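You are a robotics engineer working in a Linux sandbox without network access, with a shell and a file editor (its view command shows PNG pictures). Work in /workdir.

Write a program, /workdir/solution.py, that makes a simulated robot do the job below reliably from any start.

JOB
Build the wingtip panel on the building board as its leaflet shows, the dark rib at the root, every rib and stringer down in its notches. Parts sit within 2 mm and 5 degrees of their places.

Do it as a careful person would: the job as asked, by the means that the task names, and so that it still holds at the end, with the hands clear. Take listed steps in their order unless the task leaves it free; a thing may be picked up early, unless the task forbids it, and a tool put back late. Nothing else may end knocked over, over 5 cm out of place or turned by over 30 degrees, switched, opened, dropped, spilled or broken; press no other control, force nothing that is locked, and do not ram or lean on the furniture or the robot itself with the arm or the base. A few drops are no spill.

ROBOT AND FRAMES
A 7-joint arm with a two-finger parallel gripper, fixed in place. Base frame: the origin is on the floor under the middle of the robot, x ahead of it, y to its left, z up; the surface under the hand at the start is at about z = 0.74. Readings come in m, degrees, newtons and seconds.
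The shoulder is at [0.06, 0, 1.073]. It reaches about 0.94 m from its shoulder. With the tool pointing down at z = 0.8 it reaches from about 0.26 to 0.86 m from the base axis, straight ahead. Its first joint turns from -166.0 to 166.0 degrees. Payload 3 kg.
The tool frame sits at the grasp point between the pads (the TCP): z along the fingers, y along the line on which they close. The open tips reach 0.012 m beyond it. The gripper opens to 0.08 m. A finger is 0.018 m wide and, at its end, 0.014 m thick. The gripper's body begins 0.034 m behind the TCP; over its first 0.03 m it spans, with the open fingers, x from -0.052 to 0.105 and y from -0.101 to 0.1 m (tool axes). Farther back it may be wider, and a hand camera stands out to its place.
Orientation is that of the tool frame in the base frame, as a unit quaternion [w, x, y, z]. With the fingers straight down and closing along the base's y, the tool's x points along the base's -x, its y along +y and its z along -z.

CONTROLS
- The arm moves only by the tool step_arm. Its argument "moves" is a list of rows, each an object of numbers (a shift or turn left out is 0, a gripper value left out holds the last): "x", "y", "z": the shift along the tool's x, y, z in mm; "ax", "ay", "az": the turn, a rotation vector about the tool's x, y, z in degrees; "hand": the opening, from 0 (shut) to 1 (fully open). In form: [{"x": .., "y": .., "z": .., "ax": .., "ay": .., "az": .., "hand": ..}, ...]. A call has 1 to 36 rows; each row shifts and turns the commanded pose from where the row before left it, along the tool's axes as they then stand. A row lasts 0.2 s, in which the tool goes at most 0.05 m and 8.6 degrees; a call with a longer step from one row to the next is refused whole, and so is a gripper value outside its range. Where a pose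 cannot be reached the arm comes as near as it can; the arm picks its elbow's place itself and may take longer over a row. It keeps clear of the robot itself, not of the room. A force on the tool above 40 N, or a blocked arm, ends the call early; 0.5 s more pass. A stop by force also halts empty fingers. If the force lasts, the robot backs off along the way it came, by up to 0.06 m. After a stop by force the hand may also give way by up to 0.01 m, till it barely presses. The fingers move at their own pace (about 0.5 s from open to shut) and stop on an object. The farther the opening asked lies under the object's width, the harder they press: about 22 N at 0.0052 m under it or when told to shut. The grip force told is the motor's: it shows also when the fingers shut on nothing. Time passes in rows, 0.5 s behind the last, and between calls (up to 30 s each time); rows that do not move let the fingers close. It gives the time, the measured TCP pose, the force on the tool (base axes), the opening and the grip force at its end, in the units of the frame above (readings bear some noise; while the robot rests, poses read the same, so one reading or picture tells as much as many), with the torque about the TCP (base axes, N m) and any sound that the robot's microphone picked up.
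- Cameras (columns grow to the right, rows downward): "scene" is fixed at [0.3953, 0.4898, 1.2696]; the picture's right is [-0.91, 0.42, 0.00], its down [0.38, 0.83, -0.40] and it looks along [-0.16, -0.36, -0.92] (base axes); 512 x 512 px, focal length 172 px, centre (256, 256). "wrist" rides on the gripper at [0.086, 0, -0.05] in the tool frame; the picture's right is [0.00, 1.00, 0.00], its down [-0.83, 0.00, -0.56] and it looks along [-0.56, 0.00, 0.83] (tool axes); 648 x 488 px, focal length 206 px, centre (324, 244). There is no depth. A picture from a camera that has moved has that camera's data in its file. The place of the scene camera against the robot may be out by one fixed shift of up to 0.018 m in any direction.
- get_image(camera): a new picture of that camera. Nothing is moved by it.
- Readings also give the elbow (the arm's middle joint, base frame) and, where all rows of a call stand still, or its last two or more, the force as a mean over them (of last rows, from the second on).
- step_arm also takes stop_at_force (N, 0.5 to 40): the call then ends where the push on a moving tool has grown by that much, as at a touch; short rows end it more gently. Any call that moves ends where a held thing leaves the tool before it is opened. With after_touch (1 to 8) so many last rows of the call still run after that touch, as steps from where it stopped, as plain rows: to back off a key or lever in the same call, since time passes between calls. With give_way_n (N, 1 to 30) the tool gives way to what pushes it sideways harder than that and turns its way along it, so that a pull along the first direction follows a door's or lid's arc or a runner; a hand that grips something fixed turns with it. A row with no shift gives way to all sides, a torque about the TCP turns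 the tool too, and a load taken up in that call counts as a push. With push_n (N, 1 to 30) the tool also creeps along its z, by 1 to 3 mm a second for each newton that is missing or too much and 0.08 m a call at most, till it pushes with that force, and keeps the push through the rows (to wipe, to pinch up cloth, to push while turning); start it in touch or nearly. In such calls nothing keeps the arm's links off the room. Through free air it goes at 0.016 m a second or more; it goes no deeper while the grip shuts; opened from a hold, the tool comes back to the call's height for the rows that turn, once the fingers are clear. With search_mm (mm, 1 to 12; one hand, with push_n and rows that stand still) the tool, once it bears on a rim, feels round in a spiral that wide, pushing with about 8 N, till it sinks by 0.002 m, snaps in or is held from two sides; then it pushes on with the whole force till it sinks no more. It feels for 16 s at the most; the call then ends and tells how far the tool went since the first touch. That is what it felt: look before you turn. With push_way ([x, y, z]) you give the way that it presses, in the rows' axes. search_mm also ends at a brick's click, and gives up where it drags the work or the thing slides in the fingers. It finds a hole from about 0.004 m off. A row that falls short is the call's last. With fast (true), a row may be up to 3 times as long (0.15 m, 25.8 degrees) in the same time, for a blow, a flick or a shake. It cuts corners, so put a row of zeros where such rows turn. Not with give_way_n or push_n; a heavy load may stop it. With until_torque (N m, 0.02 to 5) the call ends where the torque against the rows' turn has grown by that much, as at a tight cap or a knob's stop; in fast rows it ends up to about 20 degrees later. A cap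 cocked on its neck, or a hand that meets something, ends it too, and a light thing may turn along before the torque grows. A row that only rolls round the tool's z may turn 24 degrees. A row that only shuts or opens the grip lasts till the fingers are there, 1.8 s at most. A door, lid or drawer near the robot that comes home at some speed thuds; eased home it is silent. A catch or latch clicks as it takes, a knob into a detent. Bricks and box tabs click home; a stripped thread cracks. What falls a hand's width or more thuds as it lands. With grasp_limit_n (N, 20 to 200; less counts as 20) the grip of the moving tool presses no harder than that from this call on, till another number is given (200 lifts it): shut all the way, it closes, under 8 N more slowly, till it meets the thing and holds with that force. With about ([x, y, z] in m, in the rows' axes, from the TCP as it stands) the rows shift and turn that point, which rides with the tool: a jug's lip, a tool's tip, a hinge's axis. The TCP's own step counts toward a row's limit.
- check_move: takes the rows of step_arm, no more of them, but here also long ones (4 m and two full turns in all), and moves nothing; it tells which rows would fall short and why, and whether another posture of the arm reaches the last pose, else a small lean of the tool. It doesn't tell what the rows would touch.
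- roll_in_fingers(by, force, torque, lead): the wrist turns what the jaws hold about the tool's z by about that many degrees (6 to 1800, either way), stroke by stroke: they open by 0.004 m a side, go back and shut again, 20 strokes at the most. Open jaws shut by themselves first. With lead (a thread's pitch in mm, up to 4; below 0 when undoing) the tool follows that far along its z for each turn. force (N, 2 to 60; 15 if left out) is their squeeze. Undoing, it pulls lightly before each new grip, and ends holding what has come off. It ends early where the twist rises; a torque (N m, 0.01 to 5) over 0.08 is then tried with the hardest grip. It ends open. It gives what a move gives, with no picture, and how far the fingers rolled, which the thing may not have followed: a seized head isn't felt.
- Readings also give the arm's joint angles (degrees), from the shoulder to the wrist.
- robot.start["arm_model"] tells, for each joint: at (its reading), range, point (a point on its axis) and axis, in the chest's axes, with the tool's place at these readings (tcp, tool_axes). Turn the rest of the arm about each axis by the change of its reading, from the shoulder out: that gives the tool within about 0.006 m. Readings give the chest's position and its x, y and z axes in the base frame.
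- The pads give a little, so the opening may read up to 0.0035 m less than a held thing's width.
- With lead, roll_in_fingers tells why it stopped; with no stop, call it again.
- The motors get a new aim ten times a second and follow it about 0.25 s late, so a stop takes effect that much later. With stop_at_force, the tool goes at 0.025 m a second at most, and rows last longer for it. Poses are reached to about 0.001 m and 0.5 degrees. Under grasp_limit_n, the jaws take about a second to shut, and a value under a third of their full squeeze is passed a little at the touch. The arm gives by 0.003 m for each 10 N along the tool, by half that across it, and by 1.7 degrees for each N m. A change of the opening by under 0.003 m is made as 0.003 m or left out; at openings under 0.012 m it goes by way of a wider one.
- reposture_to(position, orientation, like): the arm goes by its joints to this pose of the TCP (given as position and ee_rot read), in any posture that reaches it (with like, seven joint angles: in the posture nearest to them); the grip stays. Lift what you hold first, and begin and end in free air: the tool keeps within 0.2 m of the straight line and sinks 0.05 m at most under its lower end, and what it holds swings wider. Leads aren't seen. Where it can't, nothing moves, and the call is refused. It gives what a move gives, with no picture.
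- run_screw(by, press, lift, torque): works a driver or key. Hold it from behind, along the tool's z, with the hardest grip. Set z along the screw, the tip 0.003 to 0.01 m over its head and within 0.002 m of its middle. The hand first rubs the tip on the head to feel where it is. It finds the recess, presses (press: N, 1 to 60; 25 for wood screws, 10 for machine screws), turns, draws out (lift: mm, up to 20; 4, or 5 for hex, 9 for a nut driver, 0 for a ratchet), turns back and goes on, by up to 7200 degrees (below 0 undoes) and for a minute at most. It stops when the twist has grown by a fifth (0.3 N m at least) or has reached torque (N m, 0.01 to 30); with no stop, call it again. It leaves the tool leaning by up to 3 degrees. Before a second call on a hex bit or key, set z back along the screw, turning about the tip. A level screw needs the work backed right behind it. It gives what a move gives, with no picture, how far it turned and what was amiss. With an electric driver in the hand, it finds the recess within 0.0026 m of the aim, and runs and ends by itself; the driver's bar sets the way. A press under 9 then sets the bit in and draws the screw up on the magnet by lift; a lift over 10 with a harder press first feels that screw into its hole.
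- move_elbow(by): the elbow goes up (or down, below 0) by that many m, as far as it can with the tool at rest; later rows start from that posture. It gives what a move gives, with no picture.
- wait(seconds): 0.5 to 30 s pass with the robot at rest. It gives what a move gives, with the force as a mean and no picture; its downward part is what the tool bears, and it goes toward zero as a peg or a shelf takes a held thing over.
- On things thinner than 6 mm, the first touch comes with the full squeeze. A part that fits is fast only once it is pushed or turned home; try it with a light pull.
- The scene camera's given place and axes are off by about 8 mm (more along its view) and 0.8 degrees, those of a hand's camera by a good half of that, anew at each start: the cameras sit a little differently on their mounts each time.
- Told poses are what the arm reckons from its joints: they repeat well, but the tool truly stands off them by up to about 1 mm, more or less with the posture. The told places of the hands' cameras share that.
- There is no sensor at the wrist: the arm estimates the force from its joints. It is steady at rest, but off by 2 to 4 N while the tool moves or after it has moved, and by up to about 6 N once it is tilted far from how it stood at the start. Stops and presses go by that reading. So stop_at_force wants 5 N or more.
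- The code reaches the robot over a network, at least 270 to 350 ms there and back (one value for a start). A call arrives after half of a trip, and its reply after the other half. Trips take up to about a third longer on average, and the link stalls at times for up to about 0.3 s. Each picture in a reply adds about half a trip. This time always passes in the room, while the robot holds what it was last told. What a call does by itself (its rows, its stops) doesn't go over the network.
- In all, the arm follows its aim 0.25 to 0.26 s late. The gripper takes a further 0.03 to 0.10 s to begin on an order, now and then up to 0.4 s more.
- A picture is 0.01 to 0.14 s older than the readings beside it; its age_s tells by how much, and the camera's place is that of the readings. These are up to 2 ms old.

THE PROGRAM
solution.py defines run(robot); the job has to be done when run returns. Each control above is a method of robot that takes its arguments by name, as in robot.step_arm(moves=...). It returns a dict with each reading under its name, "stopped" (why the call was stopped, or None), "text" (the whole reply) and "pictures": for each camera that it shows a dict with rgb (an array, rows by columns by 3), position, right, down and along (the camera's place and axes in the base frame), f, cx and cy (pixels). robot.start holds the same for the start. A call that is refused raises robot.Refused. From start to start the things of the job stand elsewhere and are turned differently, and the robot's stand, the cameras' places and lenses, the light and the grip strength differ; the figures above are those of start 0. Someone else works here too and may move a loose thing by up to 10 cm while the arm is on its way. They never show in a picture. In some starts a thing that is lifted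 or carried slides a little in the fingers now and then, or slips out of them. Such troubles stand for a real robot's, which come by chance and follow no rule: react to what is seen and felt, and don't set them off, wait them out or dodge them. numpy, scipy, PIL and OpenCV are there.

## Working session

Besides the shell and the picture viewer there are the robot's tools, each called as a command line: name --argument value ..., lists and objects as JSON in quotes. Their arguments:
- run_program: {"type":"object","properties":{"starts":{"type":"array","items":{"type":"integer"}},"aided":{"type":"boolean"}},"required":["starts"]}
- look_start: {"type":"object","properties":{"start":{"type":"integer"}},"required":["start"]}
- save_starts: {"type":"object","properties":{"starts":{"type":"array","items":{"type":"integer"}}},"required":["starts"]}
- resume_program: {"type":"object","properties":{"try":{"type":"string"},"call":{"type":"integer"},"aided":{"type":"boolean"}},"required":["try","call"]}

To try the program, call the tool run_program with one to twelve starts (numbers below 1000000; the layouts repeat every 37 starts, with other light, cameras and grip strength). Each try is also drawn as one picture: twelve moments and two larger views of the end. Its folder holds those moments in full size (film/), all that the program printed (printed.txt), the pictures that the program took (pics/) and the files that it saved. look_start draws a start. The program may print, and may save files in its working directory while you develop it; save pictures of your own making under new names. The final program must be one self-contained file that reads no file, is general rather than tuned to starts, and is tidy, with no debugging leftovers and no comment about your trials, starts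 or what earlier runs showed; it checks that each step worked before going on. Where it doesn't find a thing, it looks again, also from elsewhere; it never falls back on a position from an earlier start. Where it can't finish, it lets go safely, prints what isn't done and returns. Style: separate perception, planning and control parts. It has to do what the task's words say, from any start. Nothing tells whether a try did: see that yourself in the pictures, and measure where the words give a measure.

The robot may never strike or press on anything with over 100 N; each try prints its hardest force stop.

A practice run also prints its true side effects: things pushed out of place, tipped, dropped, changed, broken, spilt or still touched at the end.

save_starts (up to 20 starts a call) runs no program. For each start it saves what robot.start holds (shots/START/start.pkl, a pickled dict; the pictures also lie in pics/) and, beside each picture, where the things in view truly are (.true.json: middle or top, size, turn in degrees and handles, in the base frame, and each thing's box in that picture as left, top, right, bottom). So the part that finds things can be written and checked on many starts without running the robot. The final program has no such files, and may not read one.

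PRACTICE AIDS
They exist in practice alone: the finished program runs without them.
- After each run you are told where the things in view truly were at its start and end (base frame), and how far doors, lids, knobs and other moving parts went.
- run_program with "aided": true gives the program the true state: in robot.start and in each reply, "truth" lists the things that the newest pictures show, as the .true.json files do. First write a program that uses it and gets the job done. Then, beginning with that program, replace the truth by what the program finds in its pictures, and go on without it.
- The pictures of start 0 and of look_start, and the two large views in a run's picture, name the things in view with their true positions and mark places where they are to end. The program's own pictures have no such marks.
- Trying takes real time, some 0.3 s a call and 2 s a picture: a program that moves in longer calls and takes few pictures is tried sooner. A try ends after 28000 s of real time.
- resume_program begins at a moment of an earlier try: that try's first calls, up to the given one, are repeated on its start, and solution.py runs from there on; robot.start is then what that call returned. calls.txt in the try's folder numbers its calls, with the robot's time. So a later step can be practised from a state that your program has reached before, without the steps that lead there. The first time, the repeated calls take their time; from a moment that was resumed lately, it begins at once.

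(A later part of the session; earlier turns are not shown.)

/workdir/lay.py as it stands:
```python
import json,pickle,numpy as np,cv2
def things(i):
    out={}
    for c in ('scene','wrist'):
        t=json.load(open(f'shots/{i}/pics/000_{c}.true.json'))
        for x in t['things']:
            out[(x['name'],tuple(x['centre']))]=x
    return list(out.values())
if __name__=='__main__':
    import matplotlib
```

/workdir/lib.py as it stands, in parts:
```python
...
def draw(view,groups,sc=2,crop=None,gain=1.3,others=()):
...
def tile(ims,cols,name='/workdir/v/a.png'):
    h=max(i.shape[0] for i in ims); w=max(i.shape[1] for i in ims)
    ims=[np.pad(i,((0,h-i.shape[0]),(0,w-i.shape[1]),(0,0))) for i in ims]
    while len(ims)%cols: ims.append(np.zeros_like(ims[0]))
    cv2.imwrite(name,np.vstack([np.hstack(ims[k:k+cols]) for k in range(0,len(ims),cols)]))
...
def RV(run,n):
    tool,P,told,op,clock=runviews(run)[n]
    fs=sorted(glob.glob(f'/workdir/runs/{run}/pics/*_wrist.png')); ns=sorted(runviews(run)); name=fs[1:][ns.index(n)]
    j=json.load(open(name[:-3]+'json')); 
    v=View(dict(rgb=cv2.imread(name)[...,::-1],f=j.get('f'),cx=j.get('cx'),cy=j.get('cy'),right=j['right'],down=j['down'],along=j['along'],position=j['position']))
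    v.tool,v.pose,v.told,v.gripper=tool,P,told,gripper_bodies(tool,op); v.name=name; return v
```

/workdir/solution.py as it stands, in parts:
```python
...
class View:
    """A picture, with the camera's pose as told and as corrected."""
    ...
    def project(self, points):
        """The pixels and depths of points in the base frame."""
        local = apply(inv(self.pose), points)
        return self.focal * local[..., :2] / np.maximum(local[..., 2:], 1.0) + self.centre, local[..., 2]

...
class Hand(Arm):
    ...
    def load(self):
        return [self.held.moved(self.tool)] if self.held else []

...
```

View /workdir/v/a.png

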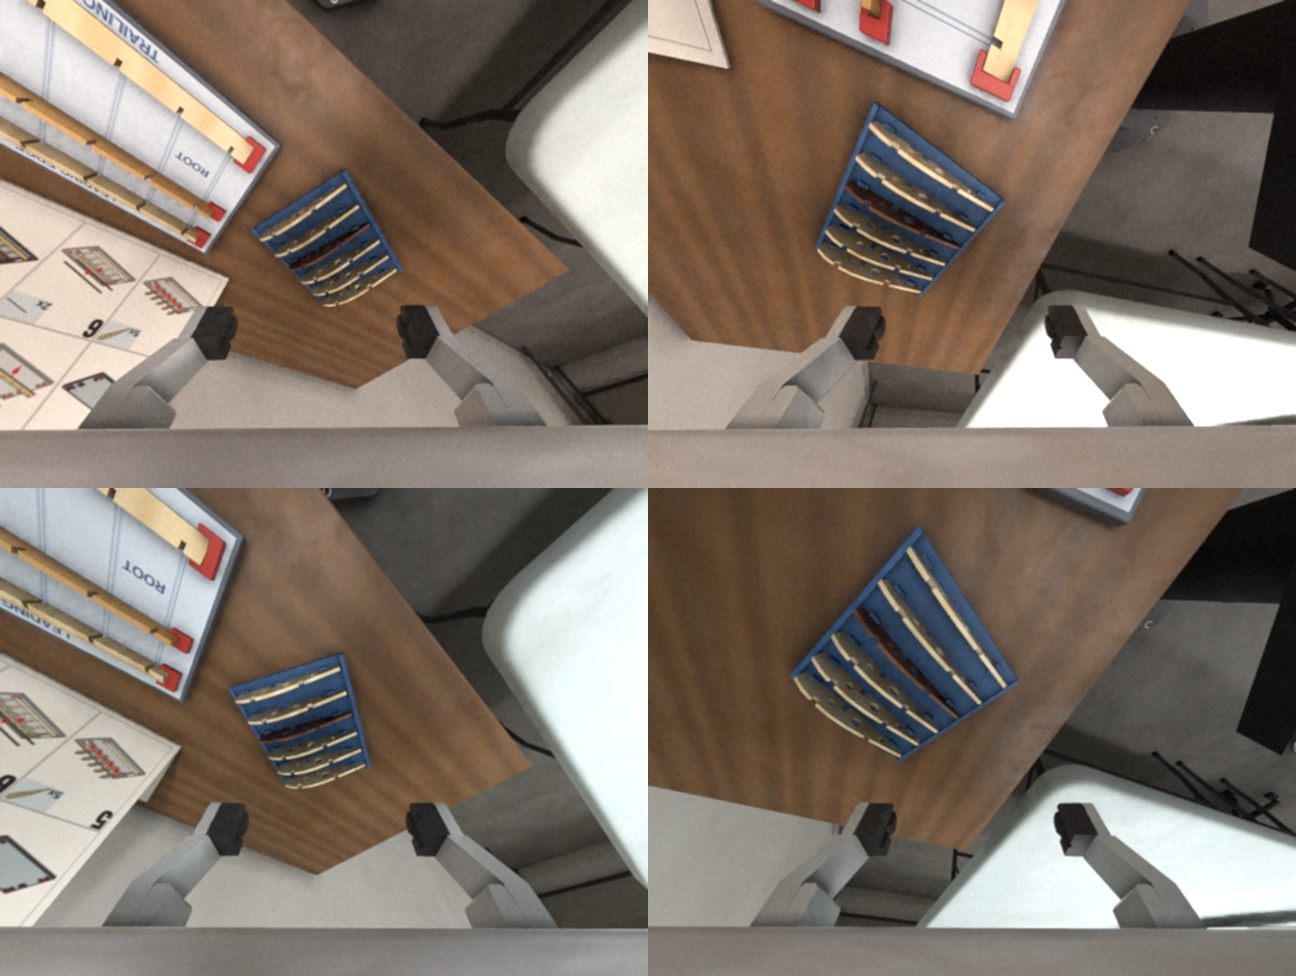

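```bash
cd /workdir && grep -n -i 'RACK =\|RACK=\|def rack_shape' -A4 runs/01[0-3]_start1/solution.py v/*.py 2>/dev/null | head -20; ls runs/021_start1 | head; awk '/^\[510\]/,/^\[539\]/' runs/021_start1/log.txt | grep -v filled | cut -c1-140 | sed 's/  */ /g'; awk '/^\[131\]/,/^\[147\]/' runs/021_start1/log.txt | grep -v filled | cut -c1-140| sed 's/  */ /g'
python3 - <<'EOF'
from lay import things
for i in range(37):
    y=set(t['yaw'] for t in things(i) if t['name'].endswith(' rib'))
    if len(y)>1: print(i,y)
EOF
```

```text
runs/010_start1/solution.py:254:def rack_shape():
runs/010_start1/solution.py-255-    """The ribs stand along its x."""
runs/010_start1/solution.py-256-    prisms = [block(-80.8, 80.8, -100, 100, 0, 7.2)]
runs/010_start1/solution.py-257-    prisms += [block(x - 2.4, x + 2.4, -100, 100, 7.2, 11.5) for x in (-77.1, 77.1)]
runs/010_start1/solution.py-258-    prisms += [block(x - 5.5, x + 5.5, y + side - 2.1, y + side + 2.1, 7.2, 14)
--
runs/011_start1/solution.py:255:def rack_shape():
runs/011_start1/solution.py-256-    """The ribs stand along its x."""
runs/011_start1/solution.py-257-    prisms = [block(-80.8, 80.8, -100, 100, 0, 7.2)]
runs/011_start1/solution.py-258-    prisms += [block(x - 2.4, x + 2.4, -100, 100, 7.2, 11.5) for x in (-77.1, 77.1)]
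runs/011_start1/solution.py-259-    prisms += [block(x - 5.5, x + 5.5, y + side - 2.1, y + side + 2.1, 7.2, 14)
--
runs/013_start1/solution.py:255:def rack_shape():
runs/013_start1/solution.py-256-    """The ribs stand along its x."""
runs/013_start1/solution.py-257-    prisms = [block(-80.8, 80.8, -100, 100, 0, 7.2)]
runs/013_start1/solution.py-258-    prisms += [block(x - 2.4, x + 2.4, -100, 100, 7.2, 11.5) for x in (-77.1, 77.1)]
runs/013_start1/solution.py-259-    prisms += [block(x - 5.5, x + 5.5, y + side - 2.1, y + side + 2.1, 7.2, 14)
calls.txt
film
film.png
log.txt
pics
printed.txt
solution.py
views.pkl
[510] scan [106.26 704.25 754. ]
[510] found rib [106.73 704.44 748.05] 13.83 [-0.36 0.04] 0.77
[510] grip 0.03 [-3. 0. 23.5 -0. -0. -0. ] [0. 0. 0. 0. 0. 0.]
[512] near [ 0.32 0.27 0.29 0.48 -0.04 0.08] 0.84 0.67 230.97
[514] down False [-31.5 6.51 -4.65 0.12 -0. 2.21] [ 1.8 -0.9 -0.4]
[515] shut 3.70 [ 1.7 -2.9 1.2]
[517] HOLD [ 0.13 -0.23 0.19 -0.31 -0.88 -1.68] 0.96 0.91 3.70
[519] HOLD [ 0.02 0.04 -0.16 0.03 -0.05 -0.08] 0.84 0.86 3.70
[519] align 0 [12.34 -9.57 16.91 -0. -0.13 -2.23] 12.39 12.36
[521] hold [ 0.02 -0.01 0.07 -0.02 -0.06 -0.02] 0.94 0.88 3.70
[521] align 1 [ 0.14 -0.47 0.11 -0.03 0. 0.03] 0.14 0.50
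[523] hold [ 0.02 0.01 0.16 0.03 -0.19 -0.01] 0.94 0.82 3.70
[523] align 2 [ 0.39 -0.41 -0.01 0.03 -0.18 0.03] 0.39 0.44
[525] hold [ 0.01 0. -0.05 -0.01 0.01 -0.03] 0.90 0.86 3.70
[525] align 3 [-0.05 0.63 0.16 -0.01 -0.16 -0.03] 0.05 0.66
[527] hold [-0.02 -0. -0.05 -0. 0.07 0.02] 0.93 0.88 3.70
[527] align 4 [-0.67 -0.16 -0.19 0.01 -0.09 0.05] 0.67 0.22
[529] hold [ 0.01 0.01 0.08 0.02 -0.05 0. ] 0.94 0.86 3.70
[529] align 5 [-0.28 -0.23 0.13 0.01 -0.15 0.06] 0.28 0.31
[530] stop: stopped in row 13: the force on the tool changed by as much as was asked; the commanded pose now lies on the row's line, as f
[530] DOWN True 26.07 5.87 [ 0.1 -1.9 -0.5] [0.2 0.03 0.08]
[532] hold [ 0.02 -0.01 -0.19 0.01 0.19 -0.05] 0.94 0.91 3.70
[532] sits (0, 0) [-0.14 0.27 5.68 -0.11 0.06 0.04]
[534] HOLD [-0.03 -0.01 -0.22 -0.06 0.25 -0.03] 0.94 0.78 3.70
[534] align 0 [-0.43 0.09 -2.68 -0.03 0.13 -0.03] 0.43 0.13
[536] hold [ 0.03 -0.01 0.23 0.01 -0.29 -0.02] 0.93 0.86 3.70
[536] align 1 [-0.3 0.27 -0.03 -0.02 -0.22 -0.02] 0.30 0.29
[537] stop: stopped in row 12: the force on the tool changed by as much as was asked; the commanded pose now lies on the row's line, as f
[537] DOWN True 25.90 5.95 [ 1.7 -1.1 1.5] [-0.06 0.19 -0.04]
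[539] hold [ 0. 0.02 -0.2 0.02 0.23 0.02] 0.96 0.92 3.70
[131] near [ 0.53 -0.66 0.14 -0.11 0.01 0.01] 0.90 0.60 164.00
[133] down False [-0.18 -0.66 -0.13 -0.15 -0.07 -0.06] [ 2.4 -0.2 1.3]
[134] shut 3.50 [ 2.2 -0.5 1.3]
[136] HOLD [-0.88 0.06 -0.02 -0.22 1.17 0.27] 0.91 0.88 3.50
[138] HOLD [-0.47 -0.08 -2.32 -0.04 1.2 0.06] 0.75 0.38 3.50
[138] align 0 [-0.64 0.28 11.24 0.01 1.36 0.06] 0.66 0.35
[140] hold [ 0.9 0.09 -3.05 0.04 -5.24 -0.07] 0.81 0.51 3.50
[140] align 1 [ 1.07 0.56 -2.76 0.15 -5.36 0.03] 1.38 0.58
[142] hold [-0.05 0.02 -0.19 0.05 -0.06 0. ] 0.76 0.50 3.50
[142] align 2 [-0.02 -0.26 -0.52 0.12 -0.07 0.13] 0.02 0.43
[144] hold [ 0.02 0.01 0.05 0.09 -0.07 0.02] 0.77 0.55 3.50
[144] align 3 [-0.29 0.04 -0.03 0.22 -0.13 0.12] 0.29 0.19
[145] stop: stopped in row 13: the force on the tool changed by as much as was asked; the commanded pose now lies on the row's line, as f
[145] DOWN True 25.97 4.97 [ 0.8 -1.7 1.1] [0.27 0.08 0.12]
[147] hold [ 1.92 -0.13 2.03 -0. -1.43 0.16] 0.75 0.65 3.50
```

```bash
cd /workdir && python3 - <<'EOF'
from lib import *
a=[draw(RV('021_start1',n),[],3,crop=(264,90,384,400),gain=1.2) for n in (135,137,139,146)]
tile(a,4)
EOF
```

```text
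(no output)
```

View /workdir/v/a.png

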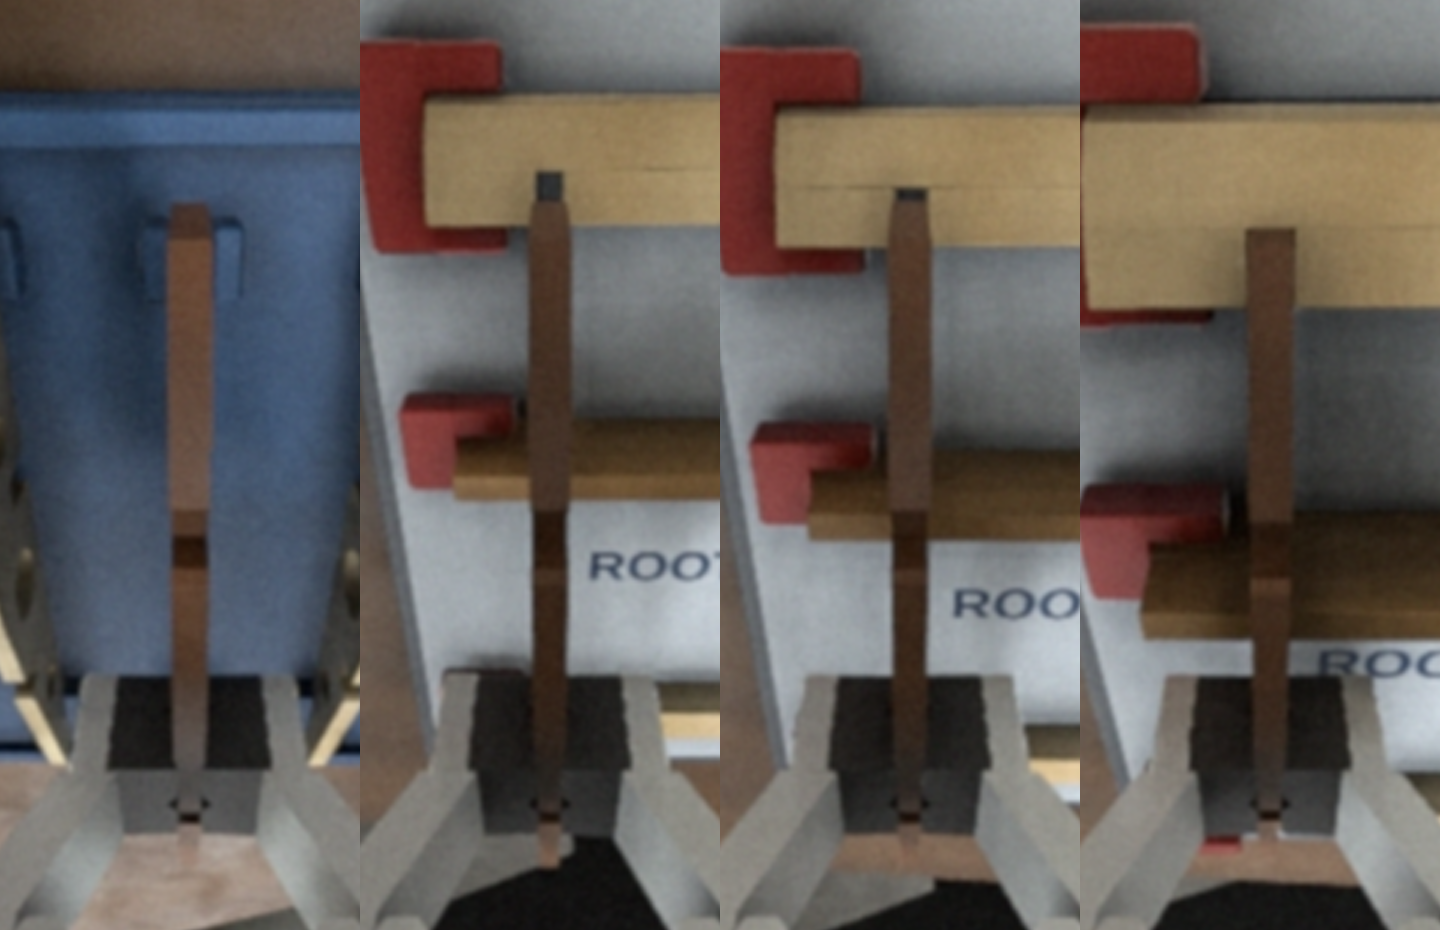

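```bash
cd /workdir && awk '/^\[324\]/,/^\[363\]/' runs/021_start3/log.txt | grep -v -e filled -e 'stop:' | cut -c1-140 | sed 's/  */ /g'; grep grip runs/021_start3/log.txt | tail -2; grep filled runs/021_start3/log.txt | tail -1 | sed 's/  */ /g'; python3 - <<'EOF'
from lib import *
a=[draw(RV('021_start3',n),[],2,crop=(200,0,450,430),gain=1.2) for n in (352,355,360)]
tile(a,3)
EOF
```

```text
[324] near [-0.29 0.64 -0.09 -0.01 -0.04 0.07] 0.96 0.80 207.00
[326] down False [ 1.07 0.3 0.3 0.02 -0.19 0.2 ] [ 0.6 0.5 -0.6]
[327] shut 4.80 [ 0.5 0.4 -0.5]
[329] HOLD [-0.07 0.33 0.64 -0. -0.83 -0.12] 0.97 0.75 4.80
[331] HOLD [-0.12 -0.02 0.36 0.03 -0.69 -0.06] 0.95 0.75 4.80
[331] align 0 [ 0.22 -1.37 14.56 0.01 -0.65 -0.39] 0.24 2.45
[333] hold [-0. 0.02 0.01 -0. 0. 0.02] 0.96 0.75 4.80
[333] align 1 [-0.39 0.79 0.12 0.2 -0.29 0.09] 0.40 1.03
[335] hold [ 0. -0. 0.06 0.01 -0.03 0. ] 0.96 0.75 4.80
[335] align 2 [ 0.24 -0.44 -0.3 0.23 -0.28 0.1 ] 0.25 0.73
[337] hold [-0.01 -0. 0.13 0. -0.11 -0. ] 0.96 0.75 4.80
[337] align 3 [ 0.03 -0.63 0.05 0.22 -0.4 0.1 ] 0.03 0.91
[339] hold [ 0. 0. -0.19 -0.01 0.1 0. ] 0.96 0.75 4.80
[339] align 4 [-0.44 -0.16 0.05 0.21 -0.32 0.1 ] 0.44 0.43
[340] DOWN False 8.60 4.74 [ 0.8 -1.6 3.8] [0.37 0.27 0.25]
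[342] hold [-0.03 0.07 1.54 -0.03 -1.19 0.08] 0.96 0.75 4.80
[344] hold [-0.02 -0.13 0.06 0.03 -0.17 -0.14] 0.96 0.73 4.80
[344] slid [ 0.07 -1.06 6.15 -0.33 -1.69 0.05] [1.6 0.1 5.1]
[346] DOWN True 7.09 5.98 [ 1. -1.1 1.3] [0.14 0.21 0.17]
[347] hold [ 0.03 0.07 0.2 0. -0.15 0.06] 0.97 0.73 4.80
[347] stuck (0, 0) [-0.33 -1.24 6.17 -0.02 -1.58 0.18]
[349] HOLD [ 0.33 0. 2. -0.02 -1.63 -0. ] 0.96 0.75 4.80
[349] align 0 [ 0.61 -0.17 4.59 0.02 -1.64 0.23] 0.67 0.79
[351] hold [-0.01 -0.04 -0.01 0.01 -0.14 -0.04] 0.96 0.75 4.80
[351] align 1 [-0.05 0.33 -0.25 0.17 -0.12 0.17] 0.05 0.79
[353] hold [-0.01 0.01 0.19 -0. -0.12 0.01] 0.96 0.75 4.80
[353] align 2 [-0.03 0.22 0.13 0.14 -0.19 0.09] 0.04 0.48
[354] DOWN True 8.67 5.38 [-0.1 0.5 0.9] [-0.01 0.05 0.09]
[356] hold [ 0. 0.08 1.44 -0.02 -1.08 0.1 ] 0.96 0.74 4.80
[358] hold [-0.08 -0.14 -0.53 0.02 0.33 -0.14] 0.95 0.66 4.80
[358] slid [-0.11 0.1 5.1 0.11 -1.42 0.25] [ 0.9 0.2 -0.5]
[360] DOWN True 6.09 3.49 [ 1.2 1.7 -1.6] [-0.13 0.19 0.06]
[361] hold [ 0.02 0.03 0.06 0. -0.08 0.02] 0.96 0.69 4.80
[361] sits (0, 0) [-0.34 -0.12 3.45 -0.03 -1.17 0.22]
[363] HOLD [-0.01 0. 0.79 -0. -0.76 0.01] 0.96 0.74 4.80
[287] grip 0.03 [-63.   0.  13.  -0.  -0.  -0.] [  0.   0.   0.   0.   0. 180.]
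[322] grip 0.03 [-63.   0.  13.   0.  -0.  -0.] [  0.   0.   0.   0.   0. 180.]
[552] filled [ 0.2 0.68 -0.05] [-0.03 0.8 0.13] [-0.43 0.69 -0.09] [ 0.03 0.01 -0.09] [ 0.2 -0.8 -0.08] [ 0.41 -1.22 0.26]
```

View /workdir/v/a.png

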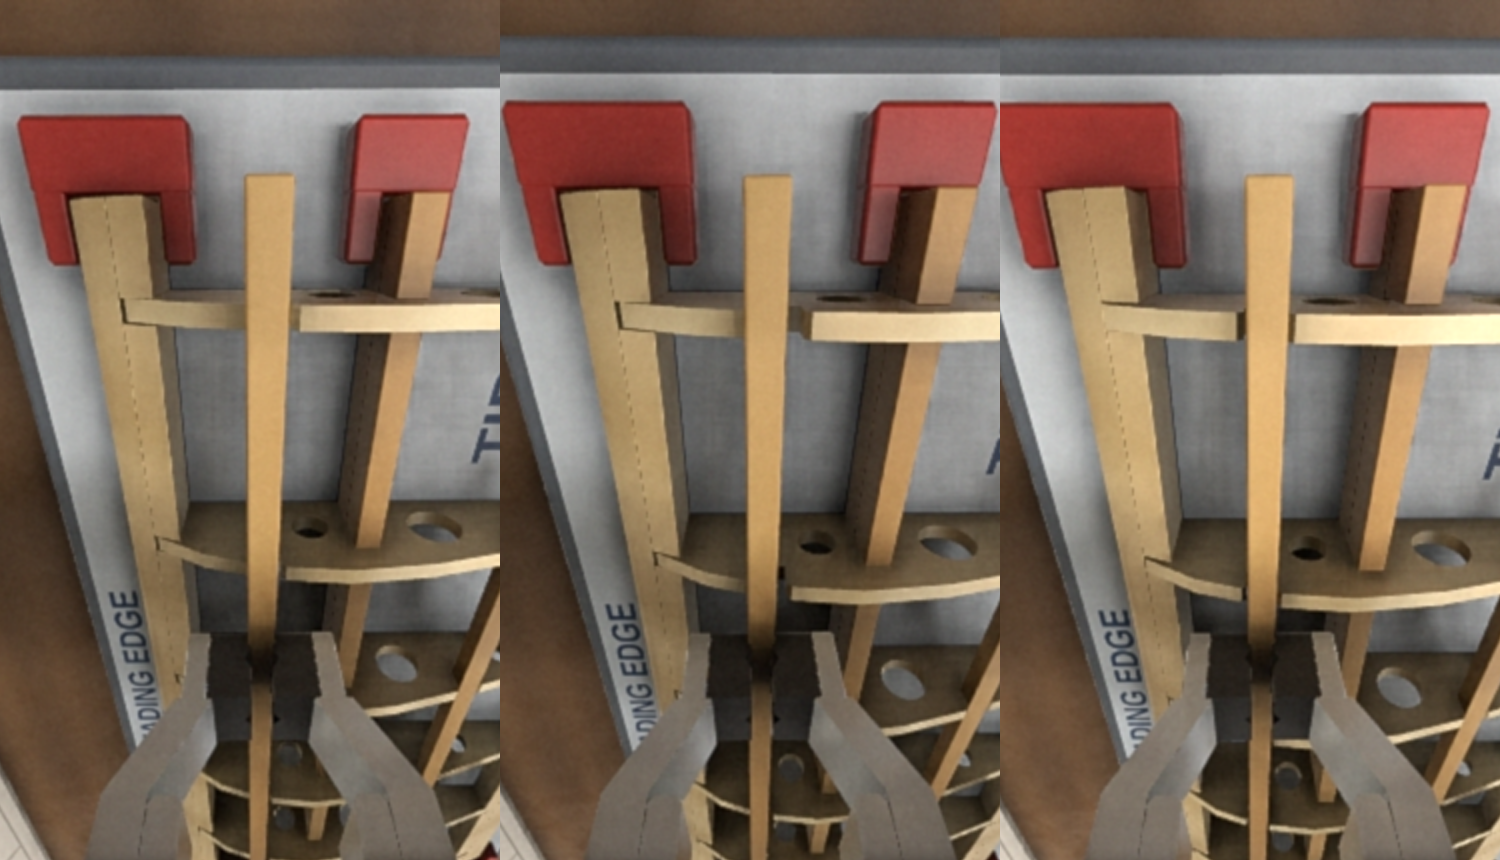

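```bash
cd /workdir && sed -n 255,262p runs/013_start1/solution.py; grep -n 'def find_rack' -B14 -A14 runs/013_start1/solution.py | head -60; grep -n 'def blueness' -A2 runs/013_start1/solution.py
python3 - <<'EOF'
from lay import things
import json,cv2,numpy as np
from lib import *
for i in range(37):
    T=things(i); r=np.array([t['centre'] for t in T if t['name'].endswith(' rib')])*1000; c=r.mean(0); c[2]=747
    j=json.load(open(f'shots/{i}/pics/000_scene.json')); j['rgb']=cv2.imread(f'shots/{i}/pics/000_scene.png')[...,::-1]
    v=View(j); p=v.project(c[None])[0][0].astype(int)
    patch=v.rgb[max(p[1]-14,0):p[1]+15,max(p[0]-14,0):p[0]+15].reshape(-1,3)
    k=np.argsort(patch[:,2]-patch[:,0])[-80:]
    print(i,patch[k].mean(0).round() if len(k) else None,end='; ')
EOF
```

```text
def rack_shape():
    """The ribs stand along its x."""
    prisms = [block(-80.8, 80.8, -100, 100, 0, 7.2)]
    prisms += [block(x - 2.4, x + 2.4, -100, 100, 7.2, 11.5) for x in (-77.1, 77.1)]
    prisms += [block(x - 5.5, x + 5.5, y + side - 2.1, y + side + 2.1, 7.2, 14)
               for x in (-51.3, 58.9) for y in RACK_SLOTS for side in (-5.2, 5.2)]
    return Shape(prisms)

0 [ 53.  76. 107.]; 1 [ 56.  76. 104.]; 2 [ 59.  77. 104.]; 3 [45. 60. 80.]; 4 [52. 69. 98.]; 5 [ 56.  77. 107.]; 6 [51. 66. 90.]; 7 [ 54.  73. 103.]; 8 [85. 88. 99.]; 9 [50. 63. 84.]; 10 [ 55.  76. 105.]; 11 [ 79.  88. 112.]; 12 [ 57.  79. 113.]; 13 [ 55.  78. 110.]; 14 [ 66.  87. 119.]; 15 [44. 65. 92.]; 16 [47. 63. 87.]; 17 [ 63.  83. 115.]; 18 [58. 74. 98.]; 19 [48. 67. 96.]; 20 [51. 65. 85.]; 21 [49. 67. 93.]; 22 [58. 72. 95.]; 23 [ 68.  82. 105.]; 24 [58. 74. 98.]; 25 [45. 65. 94.]; 26 [54. 71. 95.]; 27 [ 54.  78. 108.]; 28 [ 52.  71. 100.]; 29 [ 59.  80. 105.]; 30 [54. 63. 79.]; 31 [ 62.  77. 100.]; 32 [57.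 71. 92.]; 33 [ 60.  80. 107.]; 34 [48. 63. 86.]; 35 [72. 76. 87.]; 36 [53. 70. 95.]; 
```

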